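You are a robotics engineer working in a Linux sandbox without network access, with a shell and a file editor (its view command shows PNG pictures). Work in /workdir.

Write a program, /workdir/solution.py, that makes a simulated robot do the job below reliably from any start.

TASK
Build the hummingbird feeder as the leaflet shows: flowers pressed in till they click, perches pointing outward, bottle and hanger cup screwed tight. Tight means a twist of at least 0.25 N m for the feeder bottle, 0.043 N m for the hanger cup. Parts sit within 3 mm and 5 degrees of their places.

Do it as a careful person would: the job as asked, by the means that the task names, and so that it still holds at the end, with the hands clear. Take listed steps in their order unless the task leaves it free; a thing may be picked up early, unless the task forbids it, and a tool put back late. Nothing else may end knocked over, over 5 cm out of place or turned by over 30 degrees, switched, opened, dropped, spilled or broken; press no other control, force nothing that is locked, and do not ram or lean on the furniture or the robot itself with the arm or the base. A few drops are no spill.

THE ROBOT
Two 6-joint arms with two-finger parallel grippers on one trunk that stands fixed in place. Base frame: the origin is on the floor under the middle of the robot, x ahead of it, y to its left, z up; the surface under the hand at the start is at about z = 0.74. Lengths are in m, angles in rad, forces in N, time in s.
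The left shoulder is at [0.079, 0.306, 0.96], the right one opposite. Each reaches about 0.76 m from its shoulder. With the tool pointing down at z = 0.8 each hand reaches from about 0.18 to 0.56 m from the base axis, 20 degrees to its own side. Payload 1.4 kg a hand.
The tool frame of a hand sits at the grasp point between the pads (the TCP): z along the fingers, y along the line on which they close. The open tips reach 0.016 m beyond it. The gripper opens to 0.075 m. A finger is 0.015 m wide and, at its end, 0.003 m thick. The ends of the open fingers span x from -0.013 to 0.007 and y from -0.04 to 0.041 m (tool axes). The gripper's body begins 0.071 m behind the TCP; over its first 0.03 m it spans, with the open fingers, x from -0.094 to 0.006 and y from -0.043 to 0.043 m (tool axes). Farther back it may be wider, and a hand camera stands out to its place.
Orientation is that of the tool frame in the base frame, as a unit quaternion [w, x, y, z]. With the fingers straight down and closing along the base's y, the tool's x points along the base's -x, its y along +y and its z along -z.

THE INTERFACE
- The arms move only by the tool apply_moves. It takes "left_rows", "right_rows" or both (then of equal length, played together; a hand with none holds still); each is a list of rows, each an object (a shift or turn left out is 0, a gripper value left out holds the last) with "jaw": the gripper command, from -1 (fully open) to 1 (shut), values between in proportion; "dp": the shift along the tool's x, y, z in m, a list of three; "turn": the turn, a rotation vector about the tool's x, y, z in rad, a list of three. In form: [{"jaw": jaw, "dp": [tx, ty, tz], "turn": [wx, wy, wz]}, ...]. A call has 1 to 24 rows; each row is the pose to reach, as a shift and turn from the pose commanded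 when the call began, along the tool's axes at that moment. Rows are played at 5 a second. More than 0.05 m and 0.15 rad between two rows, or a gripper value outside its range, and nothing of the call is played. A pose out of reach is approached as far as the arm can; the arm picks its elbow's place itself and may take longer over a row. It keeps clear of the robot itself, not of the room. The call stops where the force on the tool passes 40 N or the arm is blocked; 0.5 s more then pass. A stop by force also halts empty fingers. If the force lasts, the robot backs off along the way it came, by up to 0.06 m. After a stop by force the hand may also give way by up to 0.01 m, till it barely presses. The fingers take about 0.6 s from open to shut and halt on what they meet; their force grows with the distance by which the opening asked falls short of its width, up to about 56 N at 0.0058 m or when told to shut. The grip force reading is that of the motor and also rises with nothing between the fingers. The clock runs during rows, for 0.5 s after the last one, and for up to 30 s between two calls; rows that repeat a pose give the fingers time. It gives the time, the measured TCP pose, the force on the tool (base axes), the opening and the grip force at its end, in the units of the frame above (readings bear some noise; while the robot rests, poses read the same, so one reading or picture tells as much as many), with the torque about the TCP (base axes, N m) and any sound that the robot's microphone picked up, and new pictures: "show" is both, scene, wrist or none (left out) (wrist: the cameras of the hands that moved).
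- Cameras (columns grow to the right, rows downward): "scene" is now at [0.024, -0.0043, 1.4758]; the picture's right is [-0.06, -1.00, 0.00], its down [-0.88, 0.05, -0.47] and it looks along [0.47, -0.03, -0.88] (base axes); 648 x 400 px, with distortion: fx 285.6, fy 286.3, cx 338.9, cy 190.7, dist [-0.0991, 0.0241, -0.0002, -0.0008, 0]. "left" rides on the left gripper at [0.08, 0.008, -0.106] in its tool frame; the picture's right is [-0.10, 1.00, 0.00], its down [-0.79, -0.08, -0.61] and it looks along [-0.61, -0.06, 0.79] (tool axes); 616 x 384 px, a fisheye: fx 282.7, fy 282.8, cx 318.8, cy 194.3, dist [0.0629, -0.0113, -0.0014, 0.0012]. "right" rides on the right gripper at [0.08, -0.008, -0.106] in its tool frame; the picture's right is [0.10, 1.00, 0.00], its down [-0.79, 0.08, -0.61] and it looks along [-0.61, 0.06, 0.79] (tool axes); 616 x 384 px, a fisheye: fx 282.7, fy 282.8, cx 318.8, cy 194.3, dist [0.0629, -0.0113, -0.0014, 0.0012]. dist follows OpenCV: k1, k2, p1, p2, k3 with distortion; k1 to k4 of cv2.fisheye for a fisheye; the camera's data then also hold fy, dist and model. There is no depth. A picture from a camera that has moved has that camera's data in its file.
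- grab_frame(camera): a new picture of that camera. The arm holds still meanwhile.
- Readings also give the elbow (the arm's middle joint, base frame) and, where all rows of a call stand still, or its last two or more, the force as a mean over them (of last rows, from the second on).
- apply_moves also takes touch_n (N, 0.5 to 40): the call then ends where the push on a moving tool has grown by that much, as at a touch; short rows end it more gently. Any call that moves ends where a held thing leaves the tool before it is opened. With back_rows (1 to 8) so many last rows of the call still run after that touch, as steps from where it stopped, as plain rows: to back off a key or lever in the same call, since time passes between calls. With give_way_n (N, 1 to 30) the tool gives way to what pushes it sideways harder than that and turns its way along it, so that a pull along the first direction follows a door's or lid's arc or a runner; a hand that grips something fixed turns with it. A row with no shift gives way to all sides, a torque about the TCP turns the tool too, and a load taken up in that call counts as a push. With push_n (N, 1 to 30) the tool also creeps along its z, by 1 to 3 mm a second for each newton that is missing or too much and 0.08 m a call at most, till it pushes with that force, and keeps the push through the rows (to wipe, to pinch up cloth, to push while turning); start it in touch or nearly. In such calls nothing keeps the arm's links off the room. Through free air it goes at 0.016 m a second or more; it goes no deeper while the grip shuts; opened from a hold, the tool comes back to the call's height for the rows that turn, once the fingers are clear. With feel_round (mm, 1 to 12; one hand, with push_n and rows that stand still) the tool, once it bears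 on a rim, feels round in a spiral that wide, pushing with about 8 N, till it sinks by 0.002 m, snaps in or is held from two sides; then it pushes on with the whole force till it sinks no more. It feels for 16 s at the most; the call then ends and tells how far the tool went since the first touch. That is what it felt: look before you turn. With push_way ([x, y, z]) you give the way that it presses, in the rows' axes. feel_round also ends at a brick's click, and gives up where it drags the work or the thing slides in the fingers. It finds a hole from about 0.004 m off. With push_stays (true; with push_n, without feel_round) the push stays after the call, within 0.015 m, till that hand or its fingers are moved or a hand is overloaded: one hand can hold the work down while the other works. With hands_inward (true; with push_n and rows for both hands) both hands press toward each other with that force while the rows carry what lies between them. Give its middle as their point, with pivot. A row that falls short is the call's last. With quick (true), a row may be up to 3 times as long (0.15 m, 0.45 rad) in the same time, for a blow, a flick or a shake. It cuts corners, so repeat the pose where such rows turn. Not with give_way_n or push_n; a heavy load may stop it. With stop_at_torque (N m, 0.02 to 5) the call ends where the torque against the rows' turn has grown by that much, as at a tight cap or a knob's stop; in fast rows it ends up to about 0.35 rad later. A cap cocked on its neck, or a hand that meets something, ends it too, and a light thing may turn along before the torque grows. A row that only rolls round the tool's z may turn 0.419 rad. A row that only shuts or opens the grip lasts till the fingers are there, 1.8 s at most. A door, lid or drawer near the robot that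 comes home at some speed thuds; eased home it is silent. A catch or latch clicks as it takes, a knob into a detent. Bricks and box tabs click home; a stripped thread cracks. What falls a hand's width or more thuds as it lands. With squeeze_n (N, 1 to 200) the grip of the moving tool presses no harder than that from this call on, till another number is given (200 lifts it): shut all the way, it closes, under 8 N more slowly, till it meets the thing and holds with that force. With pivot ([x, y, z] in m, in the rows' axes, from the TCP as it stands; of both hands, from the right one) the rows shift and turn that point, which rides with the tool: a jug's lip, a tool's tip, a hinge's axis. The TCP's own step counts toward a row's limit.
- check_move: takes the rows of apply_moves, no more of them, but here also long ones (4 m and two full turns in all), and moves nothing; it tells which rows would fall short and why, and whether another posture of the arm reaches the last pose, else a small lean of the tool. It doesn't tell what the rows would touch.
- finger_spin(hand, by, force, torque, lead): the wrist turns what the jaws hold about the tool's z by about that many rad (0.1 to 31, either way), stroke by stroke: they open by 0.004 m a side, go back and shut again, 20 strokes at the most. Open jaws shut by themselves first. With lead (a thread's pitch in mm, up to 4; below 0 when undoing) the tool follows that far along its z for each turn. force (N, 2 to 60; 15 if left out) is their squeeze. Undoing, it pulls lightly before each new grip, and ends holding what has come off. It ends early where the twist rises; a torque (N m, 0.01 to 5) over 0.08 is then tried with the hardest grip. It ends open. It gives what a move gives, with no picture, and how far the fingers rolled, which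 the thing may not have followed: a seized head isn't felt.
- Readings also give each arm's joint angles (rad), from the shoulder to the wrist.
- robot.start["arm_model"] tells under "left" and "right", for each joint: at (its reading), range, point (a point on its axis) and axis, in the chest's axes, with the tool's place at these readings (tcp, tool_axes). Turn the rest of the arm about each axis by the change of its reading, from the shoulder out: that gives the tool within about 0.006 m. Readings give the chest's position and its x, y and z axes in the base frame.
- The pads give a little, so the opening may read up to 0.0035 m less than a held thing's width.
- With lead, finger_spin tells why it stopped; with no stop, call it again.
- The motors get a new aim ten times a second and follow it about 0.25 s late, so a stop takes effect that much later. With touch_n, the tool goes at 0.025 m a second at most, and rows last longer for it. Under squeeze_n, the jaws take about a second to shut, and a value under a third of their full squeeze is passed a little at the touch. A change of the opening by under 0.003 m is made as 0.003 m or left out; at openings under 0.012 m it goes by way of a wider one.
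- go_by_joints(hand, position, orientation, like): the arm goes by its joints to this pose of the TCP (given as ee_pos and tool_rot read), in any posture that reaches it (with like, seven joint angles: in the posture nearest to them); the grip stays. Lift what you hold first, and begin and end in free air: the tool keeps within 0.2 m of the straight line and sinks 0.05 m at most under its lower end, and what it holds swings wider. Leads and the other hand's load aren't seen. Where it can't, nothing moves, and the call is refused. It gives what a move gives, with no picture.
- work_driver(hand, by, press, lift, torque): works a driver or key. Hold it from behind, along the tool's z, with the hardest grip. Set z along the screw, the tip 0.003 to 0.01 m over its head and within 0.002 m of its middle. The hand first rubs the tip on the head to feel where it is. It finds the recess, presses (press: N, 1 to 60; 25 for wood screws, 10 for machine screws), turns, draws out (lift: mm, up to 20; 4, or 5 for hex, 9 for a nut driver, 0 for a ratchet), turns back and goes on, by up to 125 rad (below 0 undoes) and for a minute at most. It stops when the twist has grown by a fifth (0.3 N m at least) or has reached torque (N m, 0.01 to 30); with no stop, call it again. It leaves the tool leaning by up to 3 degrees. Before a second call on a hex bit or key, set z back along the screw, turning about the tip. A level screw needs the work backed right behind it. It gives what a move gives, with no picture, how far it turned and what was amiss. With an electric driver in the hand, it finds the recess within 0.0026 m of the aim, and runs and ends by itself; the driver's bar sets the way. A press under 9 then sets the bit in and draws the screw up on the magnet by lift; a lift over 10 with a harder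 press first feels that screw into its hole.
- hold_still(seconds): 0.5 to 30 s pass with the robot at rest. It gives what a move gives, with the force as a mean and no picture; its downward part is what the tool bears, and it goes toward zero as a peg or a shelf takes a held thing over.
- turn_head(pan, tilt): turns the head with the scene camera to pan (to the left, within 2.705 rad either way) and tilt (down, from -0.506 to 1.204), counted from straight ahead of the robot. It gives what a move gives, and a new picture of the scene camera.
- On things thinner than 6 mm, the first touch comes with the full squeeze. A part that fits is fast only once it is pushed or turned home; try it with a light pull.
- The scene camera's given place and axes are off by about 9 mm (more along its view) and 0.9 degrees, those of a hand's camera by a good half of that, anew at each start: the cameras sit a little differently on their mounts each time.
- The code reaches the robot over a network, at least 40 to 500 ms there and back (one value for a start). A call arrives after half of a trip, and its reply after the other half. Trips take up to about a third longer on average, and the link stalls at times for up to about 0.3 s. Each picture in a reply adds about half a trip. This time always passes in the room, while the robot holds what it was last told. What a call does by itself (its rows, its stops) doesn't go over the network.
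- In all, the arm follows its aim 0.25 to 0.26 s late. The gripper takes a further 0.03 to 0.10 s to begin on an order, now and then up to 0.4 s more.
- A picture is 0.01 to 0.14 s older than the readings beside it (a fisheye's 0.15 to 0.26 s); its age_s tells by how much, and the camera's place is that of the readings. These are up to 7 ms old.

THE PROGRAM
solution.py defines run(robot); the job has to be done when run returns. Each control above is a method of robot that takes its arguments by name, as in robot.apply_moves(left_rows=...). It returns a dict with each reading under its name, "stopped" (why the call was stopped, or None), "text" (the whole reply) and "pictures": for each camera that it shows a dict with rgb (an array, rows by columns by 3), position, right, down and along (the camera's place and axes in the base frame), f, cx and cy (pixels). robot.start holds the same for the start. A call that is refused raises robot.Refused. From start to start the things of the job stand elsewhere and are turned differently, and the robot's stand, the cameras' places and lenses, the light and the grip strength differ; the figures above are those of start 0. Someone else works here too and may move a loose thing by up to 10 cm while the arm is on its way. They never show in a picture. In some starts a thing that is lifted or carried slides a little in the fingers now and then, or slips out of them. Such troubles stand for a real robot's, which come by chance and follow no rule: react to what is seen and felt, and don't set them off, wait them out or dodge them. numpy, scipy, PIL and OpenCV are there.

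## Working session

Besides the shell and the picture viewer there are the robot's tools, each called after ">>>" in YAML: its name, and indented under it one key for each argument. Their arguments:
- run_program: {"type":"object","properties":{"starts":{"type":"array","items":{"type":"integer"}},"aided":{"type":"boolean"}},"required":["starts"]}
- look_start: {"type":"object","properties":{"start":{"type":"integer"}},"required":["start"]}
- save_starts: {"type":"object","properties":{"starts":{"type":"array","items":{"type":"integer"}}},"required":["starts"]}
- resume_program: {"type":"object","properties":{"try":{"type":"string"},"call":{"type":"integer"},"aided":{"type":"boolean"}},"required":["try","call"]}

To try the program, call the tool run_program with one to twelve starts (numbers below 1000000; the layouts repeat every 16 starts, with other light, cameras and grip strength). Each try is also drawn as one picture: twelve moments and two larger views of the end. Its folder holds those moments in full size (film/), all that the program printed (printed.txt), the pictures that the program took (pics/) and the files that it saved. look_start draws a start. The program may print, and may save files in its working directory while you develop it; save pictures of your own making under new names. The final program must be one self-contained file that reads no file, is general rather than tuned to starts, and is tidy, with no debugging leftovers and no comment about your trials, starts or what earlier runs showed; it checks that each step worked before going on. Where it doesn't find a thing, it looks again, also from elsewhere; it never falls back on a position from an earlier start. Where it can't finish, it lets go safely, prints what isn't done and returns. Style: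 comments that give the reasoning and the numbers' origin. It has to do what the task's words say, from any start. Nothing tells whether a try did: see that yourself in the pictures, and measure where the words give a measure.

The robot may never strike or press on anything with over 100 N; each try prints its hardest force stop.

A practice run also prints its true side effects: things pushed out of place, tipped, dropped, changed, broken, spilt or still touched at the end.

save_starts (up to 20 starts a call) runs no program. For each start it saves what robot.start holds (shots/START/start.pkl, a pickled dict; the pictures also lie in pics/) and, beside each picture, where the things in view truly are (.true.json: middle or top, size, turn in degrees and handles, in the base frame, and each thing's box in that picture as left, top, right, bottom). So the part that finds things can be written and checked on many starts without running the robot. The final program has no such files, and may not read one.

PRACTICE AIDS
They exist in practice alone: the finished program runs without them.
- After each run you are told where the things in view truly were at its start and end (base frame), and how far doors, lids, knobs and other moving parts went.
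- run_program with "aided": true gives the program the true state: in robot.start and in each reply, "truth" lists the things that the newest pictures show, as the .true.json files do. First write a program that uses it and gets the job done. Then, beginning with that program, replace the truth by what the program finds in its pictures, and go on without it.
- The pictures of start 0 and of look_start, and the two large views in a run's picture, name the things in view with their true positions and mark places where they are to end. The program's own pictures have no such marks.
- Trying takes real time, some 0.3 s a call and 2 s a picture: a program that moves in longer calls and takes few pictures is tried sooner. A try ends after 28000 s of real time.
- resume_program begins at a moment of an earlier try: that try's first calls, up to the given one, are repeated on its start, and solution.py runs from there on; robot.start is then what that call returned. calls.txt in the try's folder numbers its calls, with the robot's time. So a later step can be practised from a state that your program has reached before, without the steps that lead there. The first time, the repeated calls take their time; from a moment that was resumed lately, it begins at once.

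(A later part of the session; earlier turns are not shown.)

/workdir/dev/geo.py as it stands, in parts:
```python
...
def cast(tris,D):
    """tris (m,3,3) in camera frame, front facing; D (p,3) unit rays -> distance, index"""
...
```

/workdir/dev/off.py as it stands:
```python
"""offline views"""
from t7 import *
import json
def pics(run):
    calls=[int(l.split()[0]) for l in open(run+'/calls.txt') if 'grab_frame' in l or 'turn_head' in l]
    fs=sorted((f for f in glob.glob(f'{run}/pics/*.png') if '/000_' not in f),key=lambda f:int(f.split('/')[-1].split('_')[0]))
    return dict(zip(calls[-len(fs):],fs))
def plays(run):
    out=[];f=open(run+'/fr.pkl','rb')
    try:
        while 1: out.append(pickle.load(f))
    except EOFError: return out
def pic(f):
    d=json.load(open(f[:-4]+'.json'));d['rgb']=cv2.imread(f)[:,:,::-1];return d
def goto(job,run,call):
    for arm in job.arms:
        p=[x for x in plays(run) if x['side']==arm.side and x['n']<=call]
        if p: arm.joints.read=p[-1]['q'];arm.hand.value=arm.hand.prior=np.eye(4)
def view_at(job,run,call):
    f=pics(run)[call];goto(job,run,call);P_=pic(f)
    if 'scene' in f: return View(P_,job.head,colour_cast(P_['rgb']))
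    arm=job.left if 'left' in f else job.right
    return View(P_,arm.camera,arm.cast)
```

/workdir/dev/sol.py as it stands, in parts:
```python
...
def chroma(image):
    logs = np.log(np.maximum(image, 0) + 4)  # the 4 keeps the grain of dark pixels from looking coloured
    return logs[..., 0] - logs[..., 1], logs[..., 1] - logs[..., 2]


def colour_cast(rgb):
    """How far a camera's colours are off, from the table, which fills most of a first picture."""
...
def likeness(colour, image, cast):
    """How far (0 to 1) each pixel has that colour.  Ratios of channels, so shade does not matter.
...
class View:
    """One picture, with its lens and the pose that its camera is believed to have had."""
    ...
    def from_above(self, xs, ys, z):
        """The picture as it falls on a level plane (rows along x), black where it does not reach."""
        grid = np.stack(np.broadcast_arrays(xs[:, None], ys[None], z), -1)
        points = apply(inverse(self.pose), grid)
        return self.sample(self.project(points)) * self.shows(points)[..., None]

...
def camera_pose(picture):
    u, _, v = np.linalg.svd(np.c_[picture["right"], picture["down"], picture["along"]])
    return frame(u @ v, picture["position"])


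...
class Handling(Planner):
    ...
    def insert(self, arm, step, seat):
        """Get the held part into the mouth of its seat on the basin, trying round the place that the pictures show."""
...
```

```bash
cd /workdir/dev/src; cat 60_scene*; cat 85_handling*
```

```text
# ---------------------------------------------------------------- what is where

def support(count):
    """The share of an outline that was found; a few points alone prove little."""
    return count[0] / (count[1] + 4)


def evidence(covariance, normal, gradient):
    """The log likelihood, but for a constant, of a measurement under a prior."""
    blend = np.eye(6) + covariance @ normal
    return (gradient @ np.linalg.solve(blend, covariance @ gradient) - np.linalg.slogdet(blend)[1]) / 2


class Fit:
    """A shape, with all that is mounted on it, laid on its edges in a view."""

    def __init__(self, view, members, others, pose, prior, reaches):
        start = pose
        for reach in reaches:
            self.measured = [pose @ local for _, local in members]
            own = [(shape, where) for (shape, _), where in zip(members, self.measured)]
            self.terms = [view.measure(shape, where, others + own, reach) for shape, where in own]
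            normal, gradient, self.count = (sum(values) for values in zip(*self.terms))
            axes = adjoint(pose)
            self.normal, drift = axes.T @ normal @ axes, to_twist(inverse(start) @ pose)
            change = np.linalg.solve(np.eye(6) + prior @ self.normal, prior @ (axes.T @ gradient + self.normal @ drift))
            pose = pose @ from_twist(change - drift)
        self.pose, self.support = pose, support(self.count)
        if members[0][0].glossy.any():
            self.distrust(apply(inverse(pose), view.pose[:3, 3])[0], members[0][0])

    def distrust(self, eye, shape):
        """Reflections shift a glossy outline by about a pixel and change its width, which looks like depth.
        Seen end on, it tells no tilt."""
        sight = unit(eye - shape.centre)
        tilt = 0.01 + 0.1 * ramp(abs(sight[2]), 0.75, 0.87)
        near = adjoint(self.pose @ shift(z=np.clip(eye[2], 0.02, 0.13) if tilt > 0.02 else shape.centre[2]))
        errors = near @ np.c_[np.diag(spread(0.6 * MM, tilt)), spread(4 * MM * sight, 0),
                              spread(0, 0.06 * np.cross(Z, sight))]
        normal, gradient, count = self.terms[0]
        blend = np.linalg.inv(np.eye(6) + normal @ errors @ errors.T)
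        self.terms[0] = blend @ normal, blend @ gradient, count
        self.normal = adjoint(self.pose).T @ blend @ normal @ adjoint(self.pose)


MOVED, ANYWHERE = 0.13, 0.3  # how far a thing is sought: others move things by up to 0.1 m
NARROW, WIDE = (5, 4, 3, 2, 2), (12, 10, 8, 6, 4, 3, 2, 2)  # how far (px) edges are sought, step by step


class Scene:
    """Both arms and all things in one estimate, and its update from pictures."""

    def __init__(self, robot):
        self.robot, self.belief, self.chance = robot, Belief(), np.random.default_rng(0)
        self.sounds = []  # what either arm's calls have heard of the part in work
        self.left, self.right = self.arms = [Arm(robot, self.belief, side, self.sounds) for side in ("left", "right")]
        self.left.other, self.right.other = self.right, self.left
        self.parts = [Thing(self.belief, kind) for kind in [BASIN, COVER, BOTTLE, CUP] + [FLOWER, PERCH] * 3]
        self.boards = [Thing(self.belief, kind) for kind in BOARDS]
        self.things = self.parts + self.boards
        self.basin, self.cover, self.bottle, self.cup = self.parts[:4]
        picture = robot.turn_head(pan=0.0, tilt=1.0)["pictures"]["scene"]  # straight ahead shows the whole table
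        # The task gives about 9 mm and 0.9 degrees for this camera's error.
        self.head = Node(self.belief, None, camera_pose(picture), spread((5 * MM, 5 * MM, 9 * MM), 0.012))

    def clicked(self):
        """A flower snaps as it goes home, and pops if it is pulled out again."""
        return self.sounds[-1:] == ["snap"]

    def family(self, thing):
        return [thing] + [part for part in self.things if part.known and part.parent is thing]

    def members(self, thing):
        back = inverse(thing.pose())
        return [(part.shape, back @ part.pose()) for part in self.family(thing)]

    def bodies(self, without):
        return ([(thing.shape, thing.pose()) for thing in self.things if thing.known and thing not in without]
                + [(shape, arm.pose()) for arm in self.arms if arm.hand not in without
                   for shape in (fingers_shape(arm.width), HAND_BODY)])

    def known_points(self, without):
        clouds = [apply(part.pose(), part.shape.skin(3 * MM)[0])
                  for part in self.parts if part.known and part not in without]
        return np.vstack(clouds + [np.zeros((0, 3))])

    def relative(self, node, other):
        """How a node's pose as seen from another changes with the estimated quantities, in its own axes."""
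        return adjoint(inverse(node.pose())) @ (node.jacobian() - other.jacobian())

    def doubt(self, node, other):
        rows = self.relative(node, other)
        return rows @ self.belief.covariance @ rows.T

    def linearised(self, view, nodes, fit):
        """A fit as normal equations for all estimated quantities."""
        normal, gradient = 0, 0
        for node, measured, (node_normal, node_gradient, _) in zip(nodes, fit.measured, fit.terms):
            own, rows = adjoint(measured), self.relative(node, view.camera)
            weight = own.T @ node_normal @ own
            miss = to_twist(inverse(measured) @ view.pose @ inverse(view.camera.pose()) @ node.pose())
            normal = normal + rows.T @ weight @ rows
            gradient = gradient + rows.T @ (own.T @ node_gradient - weight @ miss)
        return normal, gradient

    def update(self, view, nodes, fit):
        for _ in range(3):
            covariance = self.belief.step(*self.linearised(view, nodes, fit))
        self.belief.accept(covariance)
        view.pose = view.camera.pose()

    def see_fingers(self, arm, view):
        """The fingers' outline ties the camera to the hand.  Tells whether it was found."""
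        fingers, prior = [(fingers_shape(arm.width), np.eye(4))], self.doubt(arm.hand, arm.camera)
        # The camera may be farther off its place than edges are sought, most of all along its view.
        starts = view.pose @ combos(shift([0, -0.006, 0.006]), shift(y=[0, -0.006, 0.006]), shift(z=[0, -0.012, 0.012]))
        fit = max((Fit(view, fingers, [], start @ inverse(view.pose) @ arm.pose(), prior, (8, 6, 4, 3, 2, 2))
                   for start in starts),
                  key=lambda fit: fit.support)
        if fit.support > 0.55:
            self.update(view, [arm.hand], fit)
        return fit.support > 0.55

    def rematch(self, view, thing, reach):
        """Poses near the believed one, shifted and turned on the table, that suit the colours in a view."""
        spacing = 0.7 * match_cell(thing.shape.radius)
        skins = [(apply(local, shape.skin(spacing)[0]), shape.skin(spacing)[1]) for shape, local in self.members(thing)]
        turns = turn(Z, np.arange(-55, 61 if reach < ANYWHERE else 301, 5) * DEG) @ frame(thing.pose()[:3, :3])
        return match_poses([view], np.vstack([s[0] for s in skins]), np.concatenate([s[1] for s in skins]), turns,
                           thing.middle(), reach, (0,) if thing.slack is SLACK_LEVEL else (0, 0.008), 3,
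                           self.known_points(self.family(thing)))

    def observe(self, view, thing, reach=MOVED):
        """Update the estimate with a thing's outline in a view.  Tells whether it was found.

        If it is not where it should be, it is sought as far as it may have slid or, by reach, been moved.
        With no reach it is taken to have stayed put.
        """
        view.pose = view.camera.pose()
        family, members, pose = self.family(thing), self.members(thing), thing.pose()
        others = self.bodies(family)
        tight, slack = self.doubt(thing, view.camera), thing.blur(thing.slack) * (reach > 0)
        # True fits find 0.6 to 0.9 of an outline, false ones under half.  Reflections break up the bottle's.
        sure = 0.5 if self.bottle in family else 0.62
        fit = Fit(view, members, others, pose, tight, NARROW)
        if fit.support < sure + 0.15 and (reach or thing.parent):
            starts, most = [pose], fit.support
            if fit.support < sure and thing.parent is None:
                starts += self.rematch(view, thing, reach)
            elif fit.support < sure and reach:
                steps = 1.5 * np.vstack([np.eye(6), -np.eye(6)]) * thing.slack
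                starts += list(pose @ from_twist(steps @ thing.give().T))
                if fit.support < sure - 0.2 and thing.parent is not self.basin:  # a long part's free end swings far
                    across = thing.shape.radius * np.array([0, 0.1, -0.1, 0.2, -0.2])
                    starts += list(view.pose @ combos(shift(across), shift(y=across))[1:] @ inverse(view.pose) @ pose)
            for start in starts:
                wide = Fit(view, members, others, start, tight + slack, WIDE)
                most = max(most, wide.support)
                if wide.support > fit.support + (0.06 if start is pose or thing.parent is None else 0.12):
                    fit = wide
                if fit.support > sure + 0.15:
                    break
            if len(thing.kind.twins) and reach and thing.parent is not self.basin:
                flipped = max((Fit(view, members, others, start, tight + slack, WIDE)
                               for start in combos(starts if thing.parent else pose, thing.kind.twins)),
                              key=lambda fit: fit.support)
                if max(flipped.support, most) > sure - 0.05:
                    self.weigh_ends(thing, flipped.pose, flipped.support - most)
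        if fit.support < sure - 0.15 or fit.count[0] < 18:
            return False
        miss = fit.normal @ to_twist(inverse(pose) @ fit.pose)
        # It counts as moved if that makes the picture e ** 3 = 20 times as likely.
        moved = evidence(tight + slack, fit.normal, miss) > evidence(tight, fit.normal, miss) + 3
        if moved and (fit.support < sure - 0.05 or fit.count[0] < 28):
            return False
        if moved and thing.slack is SLACK_LEVEL:
            thing.stand(fit.pose, 0.02)
        elif moved:
            thing.put(thing.parent, fit.pose, thing.slack, thing.slack)
        self.update(view, family, fit)
        if thing.slack is SLACK_LOOSE:
            self.ground(thing)
        return True

    @staticmethod
    def weigh_ends(thing, flipped, hint):
        """Only an eighth of the outline tells one end from the other, so the hints of several views are added up."""
        thing.reversed = max(thing.reversed + hint - 0.04, 0)  # that much comes by chance
        if thing.reversed > 0.11:
            thing.reversed = 0.0
            thing.put(thing.parent, flipped, thing.slack, thing.slack)
            raise Changed(f"the {thing.kind.name} is the other way round")

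    def ground(self, thing):
        """A loose part that is found near the table's top, or under it, rests on it."""
        points = apply(thing.pose(), thing.shape.vertices)
        lowest = points[points[:, 2].argmin()]
        miss = TABLE - lowest[2]
        if miss > -3 * MM:
            row = np.r_[Z, np.cross(lowest, Z)] @ thing.jacobian() / (1.5 * MM)
            self.belief.accept(self.belief.step(np.outer(row, row), row * miss / (1.5 * MM)))

    def identify(self, views, place, things):
        """Which of these unplaced things lies at a place, and how, by the last two views.

        The arm must still be where it took the last one.
        """
        retry, views = len(views) > 2, views[-2:]
        # It may lie on a board or, if it has been dropped there, on the basin.
        tried, lifts = [], np.arange(0, 0.04 if np.linalg.norm(place - self.basin.middle()) < 0.08 else 0.011, 0.005)
        for thing in {thing.kind: thing for thing in things}.values():
            kind = thing.kind
            points, colours = kind.shape.skin(0.7 * match_cell(kind.shape.radius))
            level = turn(Z, circle(round(kind.period / (3 * DEG)), kind.period)) if kind.level else None
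            for turns in (level, kind.tumbles):
                if turns is None or (kind.level and turns is not level and tried[-1][0] > 0.55):
                    continue
                flat = turns is level
                # Both views together tell most, but only where the arm's error is the same in both.
                poses = [pose for some, heights in ((views, lifts), (views[:1], (0,)), (views[1:], (0,)))
                         for pose in match_poses(some, points, colours, turns, place, 0.02 + 0.7 * kind.shape.radius,
                                                 (0,) if flat else heights, 2 if flat else 4, self.known_points(()))]
                if thing in self.boards:  # its colour, so like the table's, may not tell its heading
                    poses += list(shift(*place[:2], TABLE) @ level[::4])
                fits = [self.judge(views, kind.shape, pose, flat) + (thing, flat) for pose in poses]
                tried.append(max(fits, key=lambda entry: entry[0]))
        score, pose, thing, flat = max(tried, key=lambda entry: entry[0])
        twins = [self.judge(views, thing.shape, pose @ twin, flat) for twin in thing.kind.twins]
        score, pose = max([(score, pose)] + [entry for entry in twins if entry[0] > score + 0.08],
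                          key=lambda entry: entry[0])
        for twist in self.chance.normal(0, spread(2 * MM, 0.18), (12, 6)):  # out of a false minimum
            if 0.4 < score < 0.82 and not flat:
                start = pose @ shift(*thing.shape.centre) @ from_twist(twist) @ shift(*-thing.shape.centre)
                score, pose = max((score, pose), self.judge(views, thing.shape, start, flat),
                                  key=lambda entry: entry[0])
        # Reflections break up the bottle's outline; a board's is faint, and may be half hidden under parts.
        if score < (0.48 if thing.kind is BOTTLE else 0.6 if thing in self.parts else 0.45 if retry else 0.55):
            return None
        if thing.kind is BOTTLE:  # it is eight-sided and lies on one of its flats
            pose = pose @ turn(Z, np.arctan2(pose[2, 1], pose[2, 0]))
        if flat:
            thing.stand(pose, 3 * MM)
        else:
            thing.put(None, pose, spread(3 * MM, 0.1), SLACK_LOOSE)
        self.observe(views[-1], thing, 0)
        return thing

    def judge(self, views, shape, pose, flat):
        """A guessed pose refined on the views in turn, each of which may be off by its own error; and its support."""
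        members, others, counts = [(shape, np.eye(4))], self.bodies(()), []
        deviation = spread((0.01, 0.01, 2 * MM), (0.005, 0.005, 0.1)) if flat else spread(8 * MM, 0.25)
        doubt = prior = np.diag(deviation ** 2)
        for view, reaches in zip(views * 2, (WIDE, WIDE, WIDE[2:], WIDE[2:])):
            fit = Fit(view, members, others, pose, doubt, reaches)
            doubt = np.linalg.inv(np.linalg.inv(prior) + fit.normal) + np.diag(spread(2.5 * MM, 0.01) ** 2)
            pose, counts = fit.pose, counts + [fit.count]
            if len(counts) == 2 and max(map(support, counts)) < 0.3:
                break
        return support(sum(counts[-2:])), pose


# ---------------------------------------------------------------- taking, handing over, inserting

# Allowed misses, along and about the tool's axes before a grip, and a part's over its hole: about the least that
# the sticky joints can settle to, and within what the pads and the chamfers make up for.
FOR_GRIP = spread((1.2 * MM, 0.8 * MM, 1.2 * MM), 0.04)
FOR_FIT = spread((0.6 * MM, 0.6 * MM, 1.5 * MM), (0.02, 0.02, 0.012))
COAXING = 4  # N: enough for a chamfer to take hold, too little to tilt a part in the fingers


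class Hole:
    """Where a hole's mouth truly is, from where it is seen, as weighted guesses.

    One camera is least sure of the depth along its line of sight.  So the height at which a part
    meets the rim also tells to which side the hole lies.
    """
    CATCH = 1.5 * MM  # the chamfers draw a part in from this far

    def __init__(self, chance, sight):
        # The scatter of the cameras' estimate, and more along the line of sight if only one camera sees.
        self.places = (chance.standard_t(5, (600, 3)) * [1.1 * MM, 1.1 * MM, 0.7 * MM]
                       + chance.normal(0, 2 * MM, (600, 1)) * sight)
        self.odds, self.guess = np.ones(len(self.places)), np.zeros(2)

    def missed(self, touch):
        flat = self.places[:, :2]
        self.odds *= 0.15 + ramp(np.linalg.norm(flat - touch[:2], axis=1), 0.6 * self.CATCH, 1.4 * self.CATCH)
        self.odds *= 0.3 + np.exp(-((self.places[:, 2] - touch[2]) / (1.7 * MM)) ** 2)
        self.guess = flat[((np.linalg.norm(flat[:, None] - flat, axis=2) < self.CATCH) @ self.odds).argmax()]


class Handling(Planner):
    def sight(self, arm, thing):
        """A new view of a thing.  If it does not show from here, the arm looks from elsewhere and comes back."""
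        posture, ways = arm.q, []
        while not self.observe(arm.view(), thing):
            ways.append(unit(thing.middle() - arm.camera.pose()[:3, 3]))
            if len(ways) == 3:
                raise Failed(f"the {arm.side} camera does not find the {thing.kind.name}")
            self.post(arm, thing.middle(), ways, without=[thing])
        if ways:
            self.go(arm, posture)

    def reach_for(self, arm, thing, grip, opening):
        """Bring the open fingers round a thing, looking at it on the way."""
        planned = thing.pose() @ grip
        arm.set_jaw(opening)
        before, there = arm.solve(along(planned, [BACK, -0.003]))
        self.go(arm, before, [there])
        self.sight(arm, thing)
        for back, tries, allowed in ((0.018, 2, 6 * MM), (0, 5, 4 * MM)):
            target = thing.pose() @ grip
            leave = 1 if thing.parent is None and thing.kind is not BOTTLE else 2  # loose parts lie in tight spots
            if distance_between(target, planned) > leave * 6 * MM or angle_between(target, planned) > leave * 0.12:
                raise Changed(f"the {thing.kind.name} is not where it was")
            arm.glide(target @ shift(z=-back))
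            arm.settle(np.eye(4), target @ shift(z=-back), FOR_GRIP, tries)
            if distance_between(arm.pose() @ shift(z=back), target) > allowed:
                raise Failed(f"the {arm.side} hand does not get to the {thing.kind.name}")
            if back:
                self.observe(arm.view(), thing)

    def move_clear(self, arm, ways):
        """The first that the arm can do of these moves (back along the fingers, upward)."""
        for back, up in ways:
            pose = shift(z=up) @ arm.pose() @ shift(z=-back)
            if leeway(arm.line_to(pose, 4)).min() > 0:
                return arm.glide(pose, 0.005)

    def back_off(self, arm):
        self.move_clear(arm, ((BACK, 0), (BACK / 2, LIFT / 2), (0, LIFT), (BACK / 3, 0)))

    def close_on(self, arm, thing, width):
        arm.relax()
        arm.set_jaw(0, squeeze_n=thing.kind.squeeze)
        arm.span = width
        if not arm.gripping() or arm.width > 1.1 * width + 2.5 * MM:  # over its corners a part is up to a tenth wider
            raise Failed(f"the {arm.side} fingers have not closed on the {thing.kind.name}")

    def hold(self, arm, thing, grip):
        """The closing pads shift and turn a part a little; the next picture shows how."""
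        thing.put(arm.hand, thing.pose(), spread((1 * MM, 2 * MM, 1 * MM), 0.08), SLACK_HELD)
        arm.held, arm.grip = thing, grip

    def open_up(self, arm):
        """Open a little; first the springs are unwound, or the hand would jump."""
        arm.relax()
        arm.set_jaw(max(arm.span, arm.width) + 8 * MM)
        arm.held = None

    def grasp(self, pick):
        """Close a hand on a thing.  A pick that fails is remembered, so that others are tried first."""
        try:
            self.make_room(pick.arm, pick.thing.middle())
            self.reach_for(pick.arm, pick.thing, pick.grip, pick.opening)
            self.close_on(pick.arm, pick.thing, pick.width)
        except Failed as mishap:
            if not isinstance(mishap, Changed):
                pick.thing.failed.append(pick)
            raise

    def take(self, pick):
        self.grasp(pick)
        self.hold(pick.arm, pick.thing, pick.index)
        pick.arm.glide(lift_off(pick.thing) @ pick.arm.pose(), 0.005)
        self.observe(pick.arm.view(), pick.thing)

    def hand_over(self, giver, k, posture):
        thing, taker = giver.held, giver.other
        grips = thing.kind.grips
        self.park(taker)
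        self.go(giver, posture)
        self.observe(giver.view(), thing)
        giver.hand.loosen(spread(2.5 * MM, 0.015))  # the arms were only calibrated against each other near the table
        self.reach_for(taker, thing, grips.poses[k], grips.widths[k] + 11 * MM)
        self.close_on(taker, thing, grips.widths[k])
        self.hold(taker, thing, k)
        self.open_up(giver)
        self.back_off(giver)
        self.observe(taker.view(), thing)

    def bring(self, thing, seats):
        """Hand a held part over until a hand can mount it; gives that arm and the seat."""
        goals = self.goals(thing, seats)
        for _ in range(4):
            arm = self.left if self.left.held is thing else self.right
            grip, cost, seat = inverse(thing.value), np.inf, None
            if thing.kind.grips.mounts[arm.grip]:
                (cost,), (seat,) = self.puts(arm, thing, grip[None], np.array([arm.span]), seats)
                goals[arm][arm.grip] = cost  # as it truly sits in the fingers; or it would be handed to and fro
            for depth in (1, 2):
                other_cost, k, posture = self.onward(arm, thing, grip, arm.span, goals, depth)
                if np.isfinite(min(cost, other_cost)):
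                    break
            else:
                break
            if cost < other_cost + 1:
                return arm, seat
            self.hand_over(arm, k, posture)
        raise Failed(f"no hand can mount the {thing.kind.name} as it is held")

    def exposure(self, places, radius):
        """A cost for laying a part where it could tumble off the table, or be in the way at the basin."""
        # The table reaches at least as far to the left as what stands on it.
        end = max(thing.middle()[1] + thing.shape.radius for thing in self.things if thing.known and not thing.parent)
        apart = np.linalg.norm(places[:, :2] - self.basin.middle()[:2], axis=1) - self.basin.shape.radius
        return 15 * ramp(np.min([places[:, 0] - self.edge, end - places[:, 1], apart], 0) - radius, 0.07, -0.02)

    def lay_down(self, arm):
        """Put the held part on a free spot of the table, as low-lying as the grip allows."""
        thing = arm.held
        skin, radius = thing.shape.skin(8 * MM)[0], thing.shape.radius
        spots = combos(shift(self.edge + np.array([0.08, 0.12, 0.16, 0.2])), shift(y=np.arange(-0.42, 0.43, 0.04)))
        centres = spots[:, None, :3, 3] + [0, 0, TABLE + 0.02]
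        spots = spots[self.clearance(centres, min(radius, 0.03), table=False) > 0.9 * ROOM]
        tilts = combos(turn(Y, np.array([0, -30, 30, -60]) * DEG), turn(X, np.array([0, -30, 30]) * DEG), DOWN)
        turns = combos(turn(Z, circle(8)), np.vstack([tilts, frame(arm.pose()[None, :3, :3])]), thing.value)
        points = apply(turns, skin)
        middles, heights = points.mean(1), points[..., 2].min(1)
        parts = combos(spots, shift(-middles[:, 0], -middles[:, 1], TABLE + 2 * MM - heights) @ turns)
        hands = parts @ inverse(thing.value)
        postures = arm.solve(np.concatenate([along(hands, [0, BACK]), (shift(z=LIFT) @ hands)[:, None]], 1))
        costs = (self.exposure(spots[:, :3, 3], radius)[:, None] + (middles[:, 2] - heights) / 0.004).ravel()
        costs += (awkwardness(postures, ROOM) + hands[:, 2, 2] + self.chance.uniform(0, 0.5, len(hands))
                  + np.linalg.norm(hands[:, :3, 3] - [0.36, -0.2 * self.mounter.sign, TABLE], axis=1) / 0.1)
        ranked = np.argsort(costs)[:min(3000, np.isfinite(costs).sum())]
        ranked = ranked[self.clearance(apply(parts[ranked], skin[::3]), 0.0, table=False) > 0.9 * ROOM][:600]
        self.park(arm.other)
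        clear = (k for k in ranked
                 if self.hand_clearance(arm, postures[k][None], np.array([arm.span + 8 * MM]), [thing])[0] > 3 * MM)
        for k in islice(clear, 12):
            corners = self.route(arm, postures[k, 2])
            if corners:
                arm.travel(corners)
                arm.glide(hands[k], 0.005)
                self.open_up(arm)
                thing.lose()  # it may tumble
                return self.back_off(arm)
        raise Failed(f"there is no room to lay the {thing.kind.name} down")

    def watch(self, arms, thing):
        """Views of a part and the basin from these arms; gives those of the two that were seen.

        Only the first arm, which is near, is trusted to find the part afresh.
        """
        views = [(arm.view(), MOVED if arm is arms[0] else 0) for arm in arms]
        return {one for view, reach in views
                for one, far in ((self.basin, MOVED), (thing, reach)) if self.observe(view, one, far)}

    def spot(self, arm, point, ways):
        """Post the other arm's camera across these lines of sight, where it can, and add its own to them.

        Gives the arms that see.
        """
        other = arm.other
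        try:
            self.post(other, point, ways, 0.2, without=self.family(self.basin))
        except Failed:
            return [arm]
        ways.append(unit(point - other.camera.pose()[:3, 3]))
        return [arm, other]

    def over(self, thing, seat):
        """Where a part is, in the frame of a seat on the basin."""
        return (inverse(self.basin.pose() @ seat) @ thing.pose())[:3, 3]

    def plunge(self, arm, step, seat):
        """Down through the mouth; where the part stops, a light push lets its chamfer centre it."""
        thing = arm.held
        for height in np.arange(step.mouth - 0.007, step.inside - 0.008, -0.006):
            arm.glide(self.basin.pose() @ seat @ shift(z=height) @ inverse(thing.value), 0.003)
            if self.over(thing, seat)[2] > max(height + 0.002, step.inside):
                arm.press(thing.middle(), -COAXING * Z)
            if not step.inside < self.over(thing, seat)[2] < height + 0.002:
                return

    def insert(self, arm, step, seat):
        """Get the held part into the mouth of its seat on the basin, trying round the place that the pictures show."""
        thing, planned = arm.held, self.basin.pose()
        mouth = planned @ seat @ shift(z=step.mouth)

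        def look(watchers):
            seen = self.watch(watchers, thing)
            if not arm.gripping():
                raise Failed(f"the {thing.kind.name} has slipped out of the fingers")
            if distance_between(self.basin.pose(), planned) > 0.02 or angle_between(self.basin.pose(), planned) > 0.25:
                raise Changed("the basin is not where it was")
            return seen

        self.make_room(arm, self.basin.middle())
        above, pressed = arm.solve(mouth @ shift(z=[0.018, -0.015 - step.mouth]) @ inverse(thing.value))
        self.go(arm, above, [pressed])
        watchers, ways = [arm], [unit(mouth[:3, 3] - arm.camera.pose()[:3, 3])]
        seen = look(watchers)
        if thing.kind.screwed and thing not in seen:  # held the right way round, its top is plain to see
            raise Failed(f"the {thing.kind.name} is not held as it should be")
        # The bottle and the cup hide their ends from their own hand's camera, and the cover may hide the basin.
        for count in range(3):
            if self.basin not in seen or (thing.kind.screwed and count < 2):
                watchers = self.spot(arm, mouth[:3, 3] + 0.01 * Z, ways)
                seen |= look(watchers)
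        if self.basin not in seen:
            raise Failed("neither camera finds the basin")
        hole = Hole(self.chance, ways[0] @ mouth[:3, :3] * (len(watchers) == 1))
        for attempt in range(14):
            if attempt % 5 == 4:
                watchers = self.spot(arm, mouth[:3, 3] + 0.01 * Z, ways)
                look(watchers)
            if not arm.allowed([pressed]):  # the robot would stop this arm short of the other
                self.park(arm.other)
                watchers = [arm]
            aimed = seat @ shift(*hole.guess)
            arm.glide(self.basin.pose() @ aimed @ shift(z=step.mouth + 0.005) @ inverse(thing.value), 0.005)
            look(watchers)
            arm.settle(thing.value, self.basin.pose() @ aimed @ shift(z=step.mouth + 0.003), FOR_FIT, 3)
            self.plunge(arm, step, aimed)
            look(watchers)
            place, down = self.over(thing, seat), arm.pose()
            if self.clicked() or (place[2] < step.inside and np.hypot(*place[:2]) < 5 * MM):
                return
            if place[2] > step.mouth + 0.009:
                raise Failed(f"something is in the way of the {thing.kind.name}")
            hole.missed(place - step.mouth * Z)
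            arm.glide(shift(z=step.mouth + 0.007 - place[2]) @ down, 0.005)
            # If the basin's weight comes up with the part, its thread had caught after all.
            if thing.kind.screwed and arm.load() > thing.kind.weight + 0.6 * BASIN.weight:
                return arm.glide(down, 0.003)
        raise Failed(f"the {thing.kind.name} does not go into its seat")
```

```bash
cd /workdir; ls runs | wc -l; ls runs/057_start142/pics | head -8; head -12 runs/057_start142/calls.txt | cut -c1-160; ls shots | wc -l; cat dev/t7.py | head -30; sed -n 1,130p dev/src/30_vision.py
```

```text
152
000_left.json
000_left.png
000_right.json
000_right.png
000_scene.json
000_scene.png
001_scene.json
001_scene.png
1 1.2 s turn_head
2 1.6 s check_move
3 3.9 s apply_moves
4 4.1 s check_move
5 7.0 s apply_moves
6 7.3 s grab_frame
7 7.9 s check_move
8 11.5 s apply_moves
9 15.0 s apply_moves
10 18.5 s apply_moves
11 18.7 s grab_frame
12 19.9 s check_move
16
from wrap import *
import wrap,glob,types
wrap.P=types.SimpleNamespace(n=0,t=0)
def why(job,th):
    g=th.kind.grips;print(nm(th),ps(th.pose()),'mid',th.middle())
    for arm in job.arms:
        poses=th.pose()@g.poses
        Q=arm.solve(np.concatenate([along(poses,[0,.012,BACK]),(shift(z=LIFT)@poses)[:,None]],1));lw=leeway(Q).min(-1);out=[]
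        for k in np.flatnonzero(lw>-.0):
            op=min(g.widths[k]+.009,.075);c,r=arm_spheres(arm.joints.frames(Q[k]),op)
            cl=job.clearance(c,r,[th],.02).min();rf=from_refusal(arm,Q[k],op).min(-1)
            out.append((min(rf,cl),rf,cl,lw[k],k))
        for _,rf,cl,l,k in sorted(out,reverse=True)[:4]: print('  ',arm.side,'deck %.0f clear %.1f lee %.2f'%(rf*1e3,cl*1e3,l),gr(th,k),'tool z',poses[k][:3,2],'x',poses[k][:3,0])
if __name__=='__main__':
  for f in sys.argv[1:]:
    job=restore(f,Job);job.wary=.008;print(f,'edge',job.edge)
    for th in job.things[1:10]:
        if th.parent is None and th.known:
            t0=time.time();n=[sum(len(job.picks(a,th,*t)) for a in job.arms) for t in TIERS[:1]]
            for t in TIERS[1:]:
                if n[-1]<2: n.append(sum(len(job.picks(a,th,*t)) for a in job.arms))
            if len(n)>1: print('%.1fs'%(time.time()-t0),[(round(p.cost,1),p.arm.side,gr(th,p.index),tw(to_twist(inverse(th.kind.grips.poses[p.index])@p.grip))) for p in job.all_picks([th])[:1]])
            print(nm(th),n,end='; ')
            if not sum(n): print();why(job,th)
    print()
# ---------------------------------------------------------------- pictures

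WOOD = np.array([0.31, 0.43])  # the table's log(R/G) and log(G/B); a camera's cast is counted from it
GLARE = 0.3  # px by which blur and glare shift a whole outline in or out (the scatter of fitted widths)
GRAZING = 0.39  # seen more flatly than this (a sine), the bottle's tinted wall mirrors the room and is not red


def chroma(image):
    logs = np.log(np.maximum(image, 0) + 4)  # the 4 keeps the grain of dark pixels from looking coloured
    return logs[..., 0] - logs[..., 1], logs[..., 1] - logs[..., 2]


def colour_cast(rgb):
    """How far a camera's colours are off, from the table, which fills most of a first picture."""
    a, b = chroma(rgb.astype(np.float32))
    wood = (a > 0.2) & (a < 0.5) & (b > 0.3) & (b < 0.65)
    if wood.sum() < 2000:
        return np.zeros(2)
    return np.array([np.median(a[wood]), np.median(b[wood])]) - WOOD


def likeness(colour, image, cast):
    """How far (0 to 1) each pixel has that colour.  Ratios of channels, so shade does not matter.

    Typical (a, b): red (1.4, 0.1), yellow (0.2, 1.5), green (-0.5, 0.5), copper (0.7, 0.85), the clear
    basin (0.18, 0.05), boards (0.2, 0.33).  The ramps run between these and the table's.
    """
    a, b = chroma(image)
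    a, b = a - cast[0], b - cast[1]
    if colour == RED:
        return ramp(a - b, 0.25, 0.7)
    if colour == YELLOW:
        return ramp(b - a, 0.35, 0.9) * ramp(a, -0.2, -0.05)
    if colour == GREEN:
        return ramp(a, 0.1, -0.3) * ramp(b, 0.08, 0.22)
    if colour == COPPER:
        return ramp(a + b, 0.85, 1.35) * ramp(abs(a - b), 0.75, 0.45)
    if colour == CLEAR:
        return ramp(b, 0.36, 0.16) * ramp(a, 0.02, 0.1) * ramp(a - b, 0.7, 0.35)
    if colour == BOARD:
        # Light thrown back by red things shifts a by more than a board does, so only steps in this tell.
        wooden = ramp(a, 0.02, 0.1) * ramp(a, 0.7, 0.55) * ramp(b, 0.12, 0.22) * ramp(b, 0.9, 0.7)
        return wooden * np.clip((WOOD[0] - a) / 0.13, -1.5, 1.5)
    return ramp(image.max(-1), 130, 50) * (0.5 + 0.5 * ramp(b, 0.4, 0.2))  # the fingers: darker and greyer than shade


def cast_rays(triangles, rays):
    """For unit rays from the origin: distance to the nearest front-facing triangle, and its index."""
    a, b, c = np.moveaxis(triangles, 1, 0)
    single = rays.astype(np.float32)
    inside = True
    for u, v in ((a, b), (b, c), (c, a)):
        inside = inside & (single @ np.cross(u, v).T.astype(np.float32) <= 0)
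    ray, face = np.nonzero(inside)
    normal = np.cross(b - a, c - a)[face]
    depth = (normal * a[face]).sum(1) / ((normal * rays[ray]).sum(1) - 1e-20)
    order = np.argsort(-depth)
    order = order[depth[order] > 0]
    distance, index = np.full(len(rays), 9.0), np.full(len(rays), -1)
    distance[ray[order]], index[ray[order]] = depth[order], face[order]
    return distance, index


class View:
    """One picture, with its lens and the pose that its camera is believed to have had."""

    def __init__(self, picture, camera, cast):
        self.image = cv2.GaussianBlur(picture["rgb"].astype(np.float32), (0, 0), 0.6)
        self.camera, self.cast, self.pose = camera, cast, camera.pose()
        self.focal = np.array([picture["f"], picture["fy"]])
        self.middle = np.array([picture["cx"], picture["cy"]])
        self.dist, self.fisheye = np.asarray(picture["dist"], float), picture["model"] == "fisheye"

    def project(self, points):
        """Pixels of points given in the camera's frame, by OpenCV's two lens models."""
        x, y, z = np.moveaxis(points, -1, 0)
        k = self.dist
        if self.fisheye:
            r = np.hypot(x, y) + 1e-12
            angle = np.arctan2(r, z)
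            gain = angle * np.polyval([k[3], k[2], k[1], k[0], 1], angle ** 2) / r
            return np.stack([x * gain, y * gain], -1) * self.focal + self.middle
        x, y = x / z, y / z
        r2 = x * x + y * y
        gain = np.polyval([k[4], k[1], k[0], 1], r2)
        return np.stack([x * gain + 2 * k[2] * x * y + k[3] * (r2 + 2 * x * x),
                         y * gain + k[2] * (r2 + 2 * y * y) + 2 * k[3] * x * y], -1) * self.focal + self.middle

    def shows(self, points):
        """Whether points in the camera's frame are in the picture; a fisheye is black beyond 1 rad."""
        pixels = self.project(points)
        return ((unit(points)[..., 2] > 0.54) & (pixels > 4).all(-1)
                & (pixels < np.array(self.image.shape[1::-1]) - 5).all(-1))

    def sample(self, pixels):
        pixels = pixels.astype(np.float32)
        return cv2.remap(self.image, pixels[..., 0], pixels[..., 1], cv2.INTER_CUBIC)

    def from_above(self, xs, ys, z):
        """The picture as it falls on a level plane (rows along x), black where it does not reach."""
        grid = np.stack(np.broadcast_arrays(xs[:, None], ys[None], z), -1)
        points = apply(inverse(self.pose), grid)
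        return self.sample(self.project(points)) * self.shows(points)[..., None]

    def onto_plane(self, points, z):
        """Where the camera sees these points against a level plane (x and y)."""
        eye = self.pose[:3, 3]
        return eye[:2] + (points[..., :2] - eye[:2]) * (z - eye[2]) / np.minimum(points[..., 2:] - eye[2], -0.01)

    def outline(self, shape, pose, bodies):
        """Visible points, 3 px apart, on a shape's silhouette and creases.  bodies: all that may hide them.

        Gives the points in the camera's frame, the way across the edge from its nearer to its farther side,
        and the colours on these two sides.
        """
        to_camera = inverse(self.pose)

        def seen(body, body_pose):
            local = to_camera @ body_pose
            vertices = apply(local, body.vertices)
            square = -((body.normals @ local[:3, :3].T) * unit(vertices[body.faces].mean(1))).sum(1)
            return vertices, square > GRAZING * body.glossy

        def cone(body, body_pose):
            centre = apply(to_camera @ body_pose, body.centre)[0]
            ratio = body.radius / np.linalg.norm(centre)
            return unit(centre), np.arcsin(ratio) if ratio < 1 else np.pi

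        vertices, front = seen(shape, pose)
        sides = front[shape.sides]
```

```bash
cd /workdir/tmp/m; cat > ../w1.py <<'EOF'
import sys; sys.path.insert(0,'/workdir/dev')
from off import *
class Cam:
    def __init__(s,p): s.p=p
    def pose(s): return s.p
def first(run):
    fs=sorted(glob.glob(run+'/pics/*scene.png'))
    if len(fs)<3: return None
    P_=pic(fs[2]);return View(P_,Cam(camera_pose(P_)),colour_cast(P_['rgb']))
if __name__=='__main__':
    ims=[]
    for s in (142,146,145,134):
        v=first(f'/workdir/runs/057_start{s}')
        xs=np.arange(.14,.95,.002);ys=np.arange(-.7,.6,.002)
        im=v.from_above(xs,ys,TABLE);a,b=chroma(im);a=a-v.cast[0];b=b-v.cast[1]
        pap=((a<.1)&(a>-.2))
        o=np.clip(im,0,255).astype(np.uint8)[::-1,::-1,::-1]
        m=np.dstack([pap*255,(pap&(b<.16))*255,(likeness(CLEAR,im,v.cast)*255)]).astype(np.uint8)[::-1,::-1]
        ims.append(np.hstack([o,m]))
    cv2.imwrite('/workdir/tmp/a.png',np.vstack(ims))
EOF
OMP_NUM_THREADS=1 python3 ../w1.py
```

```text
(no output)
```

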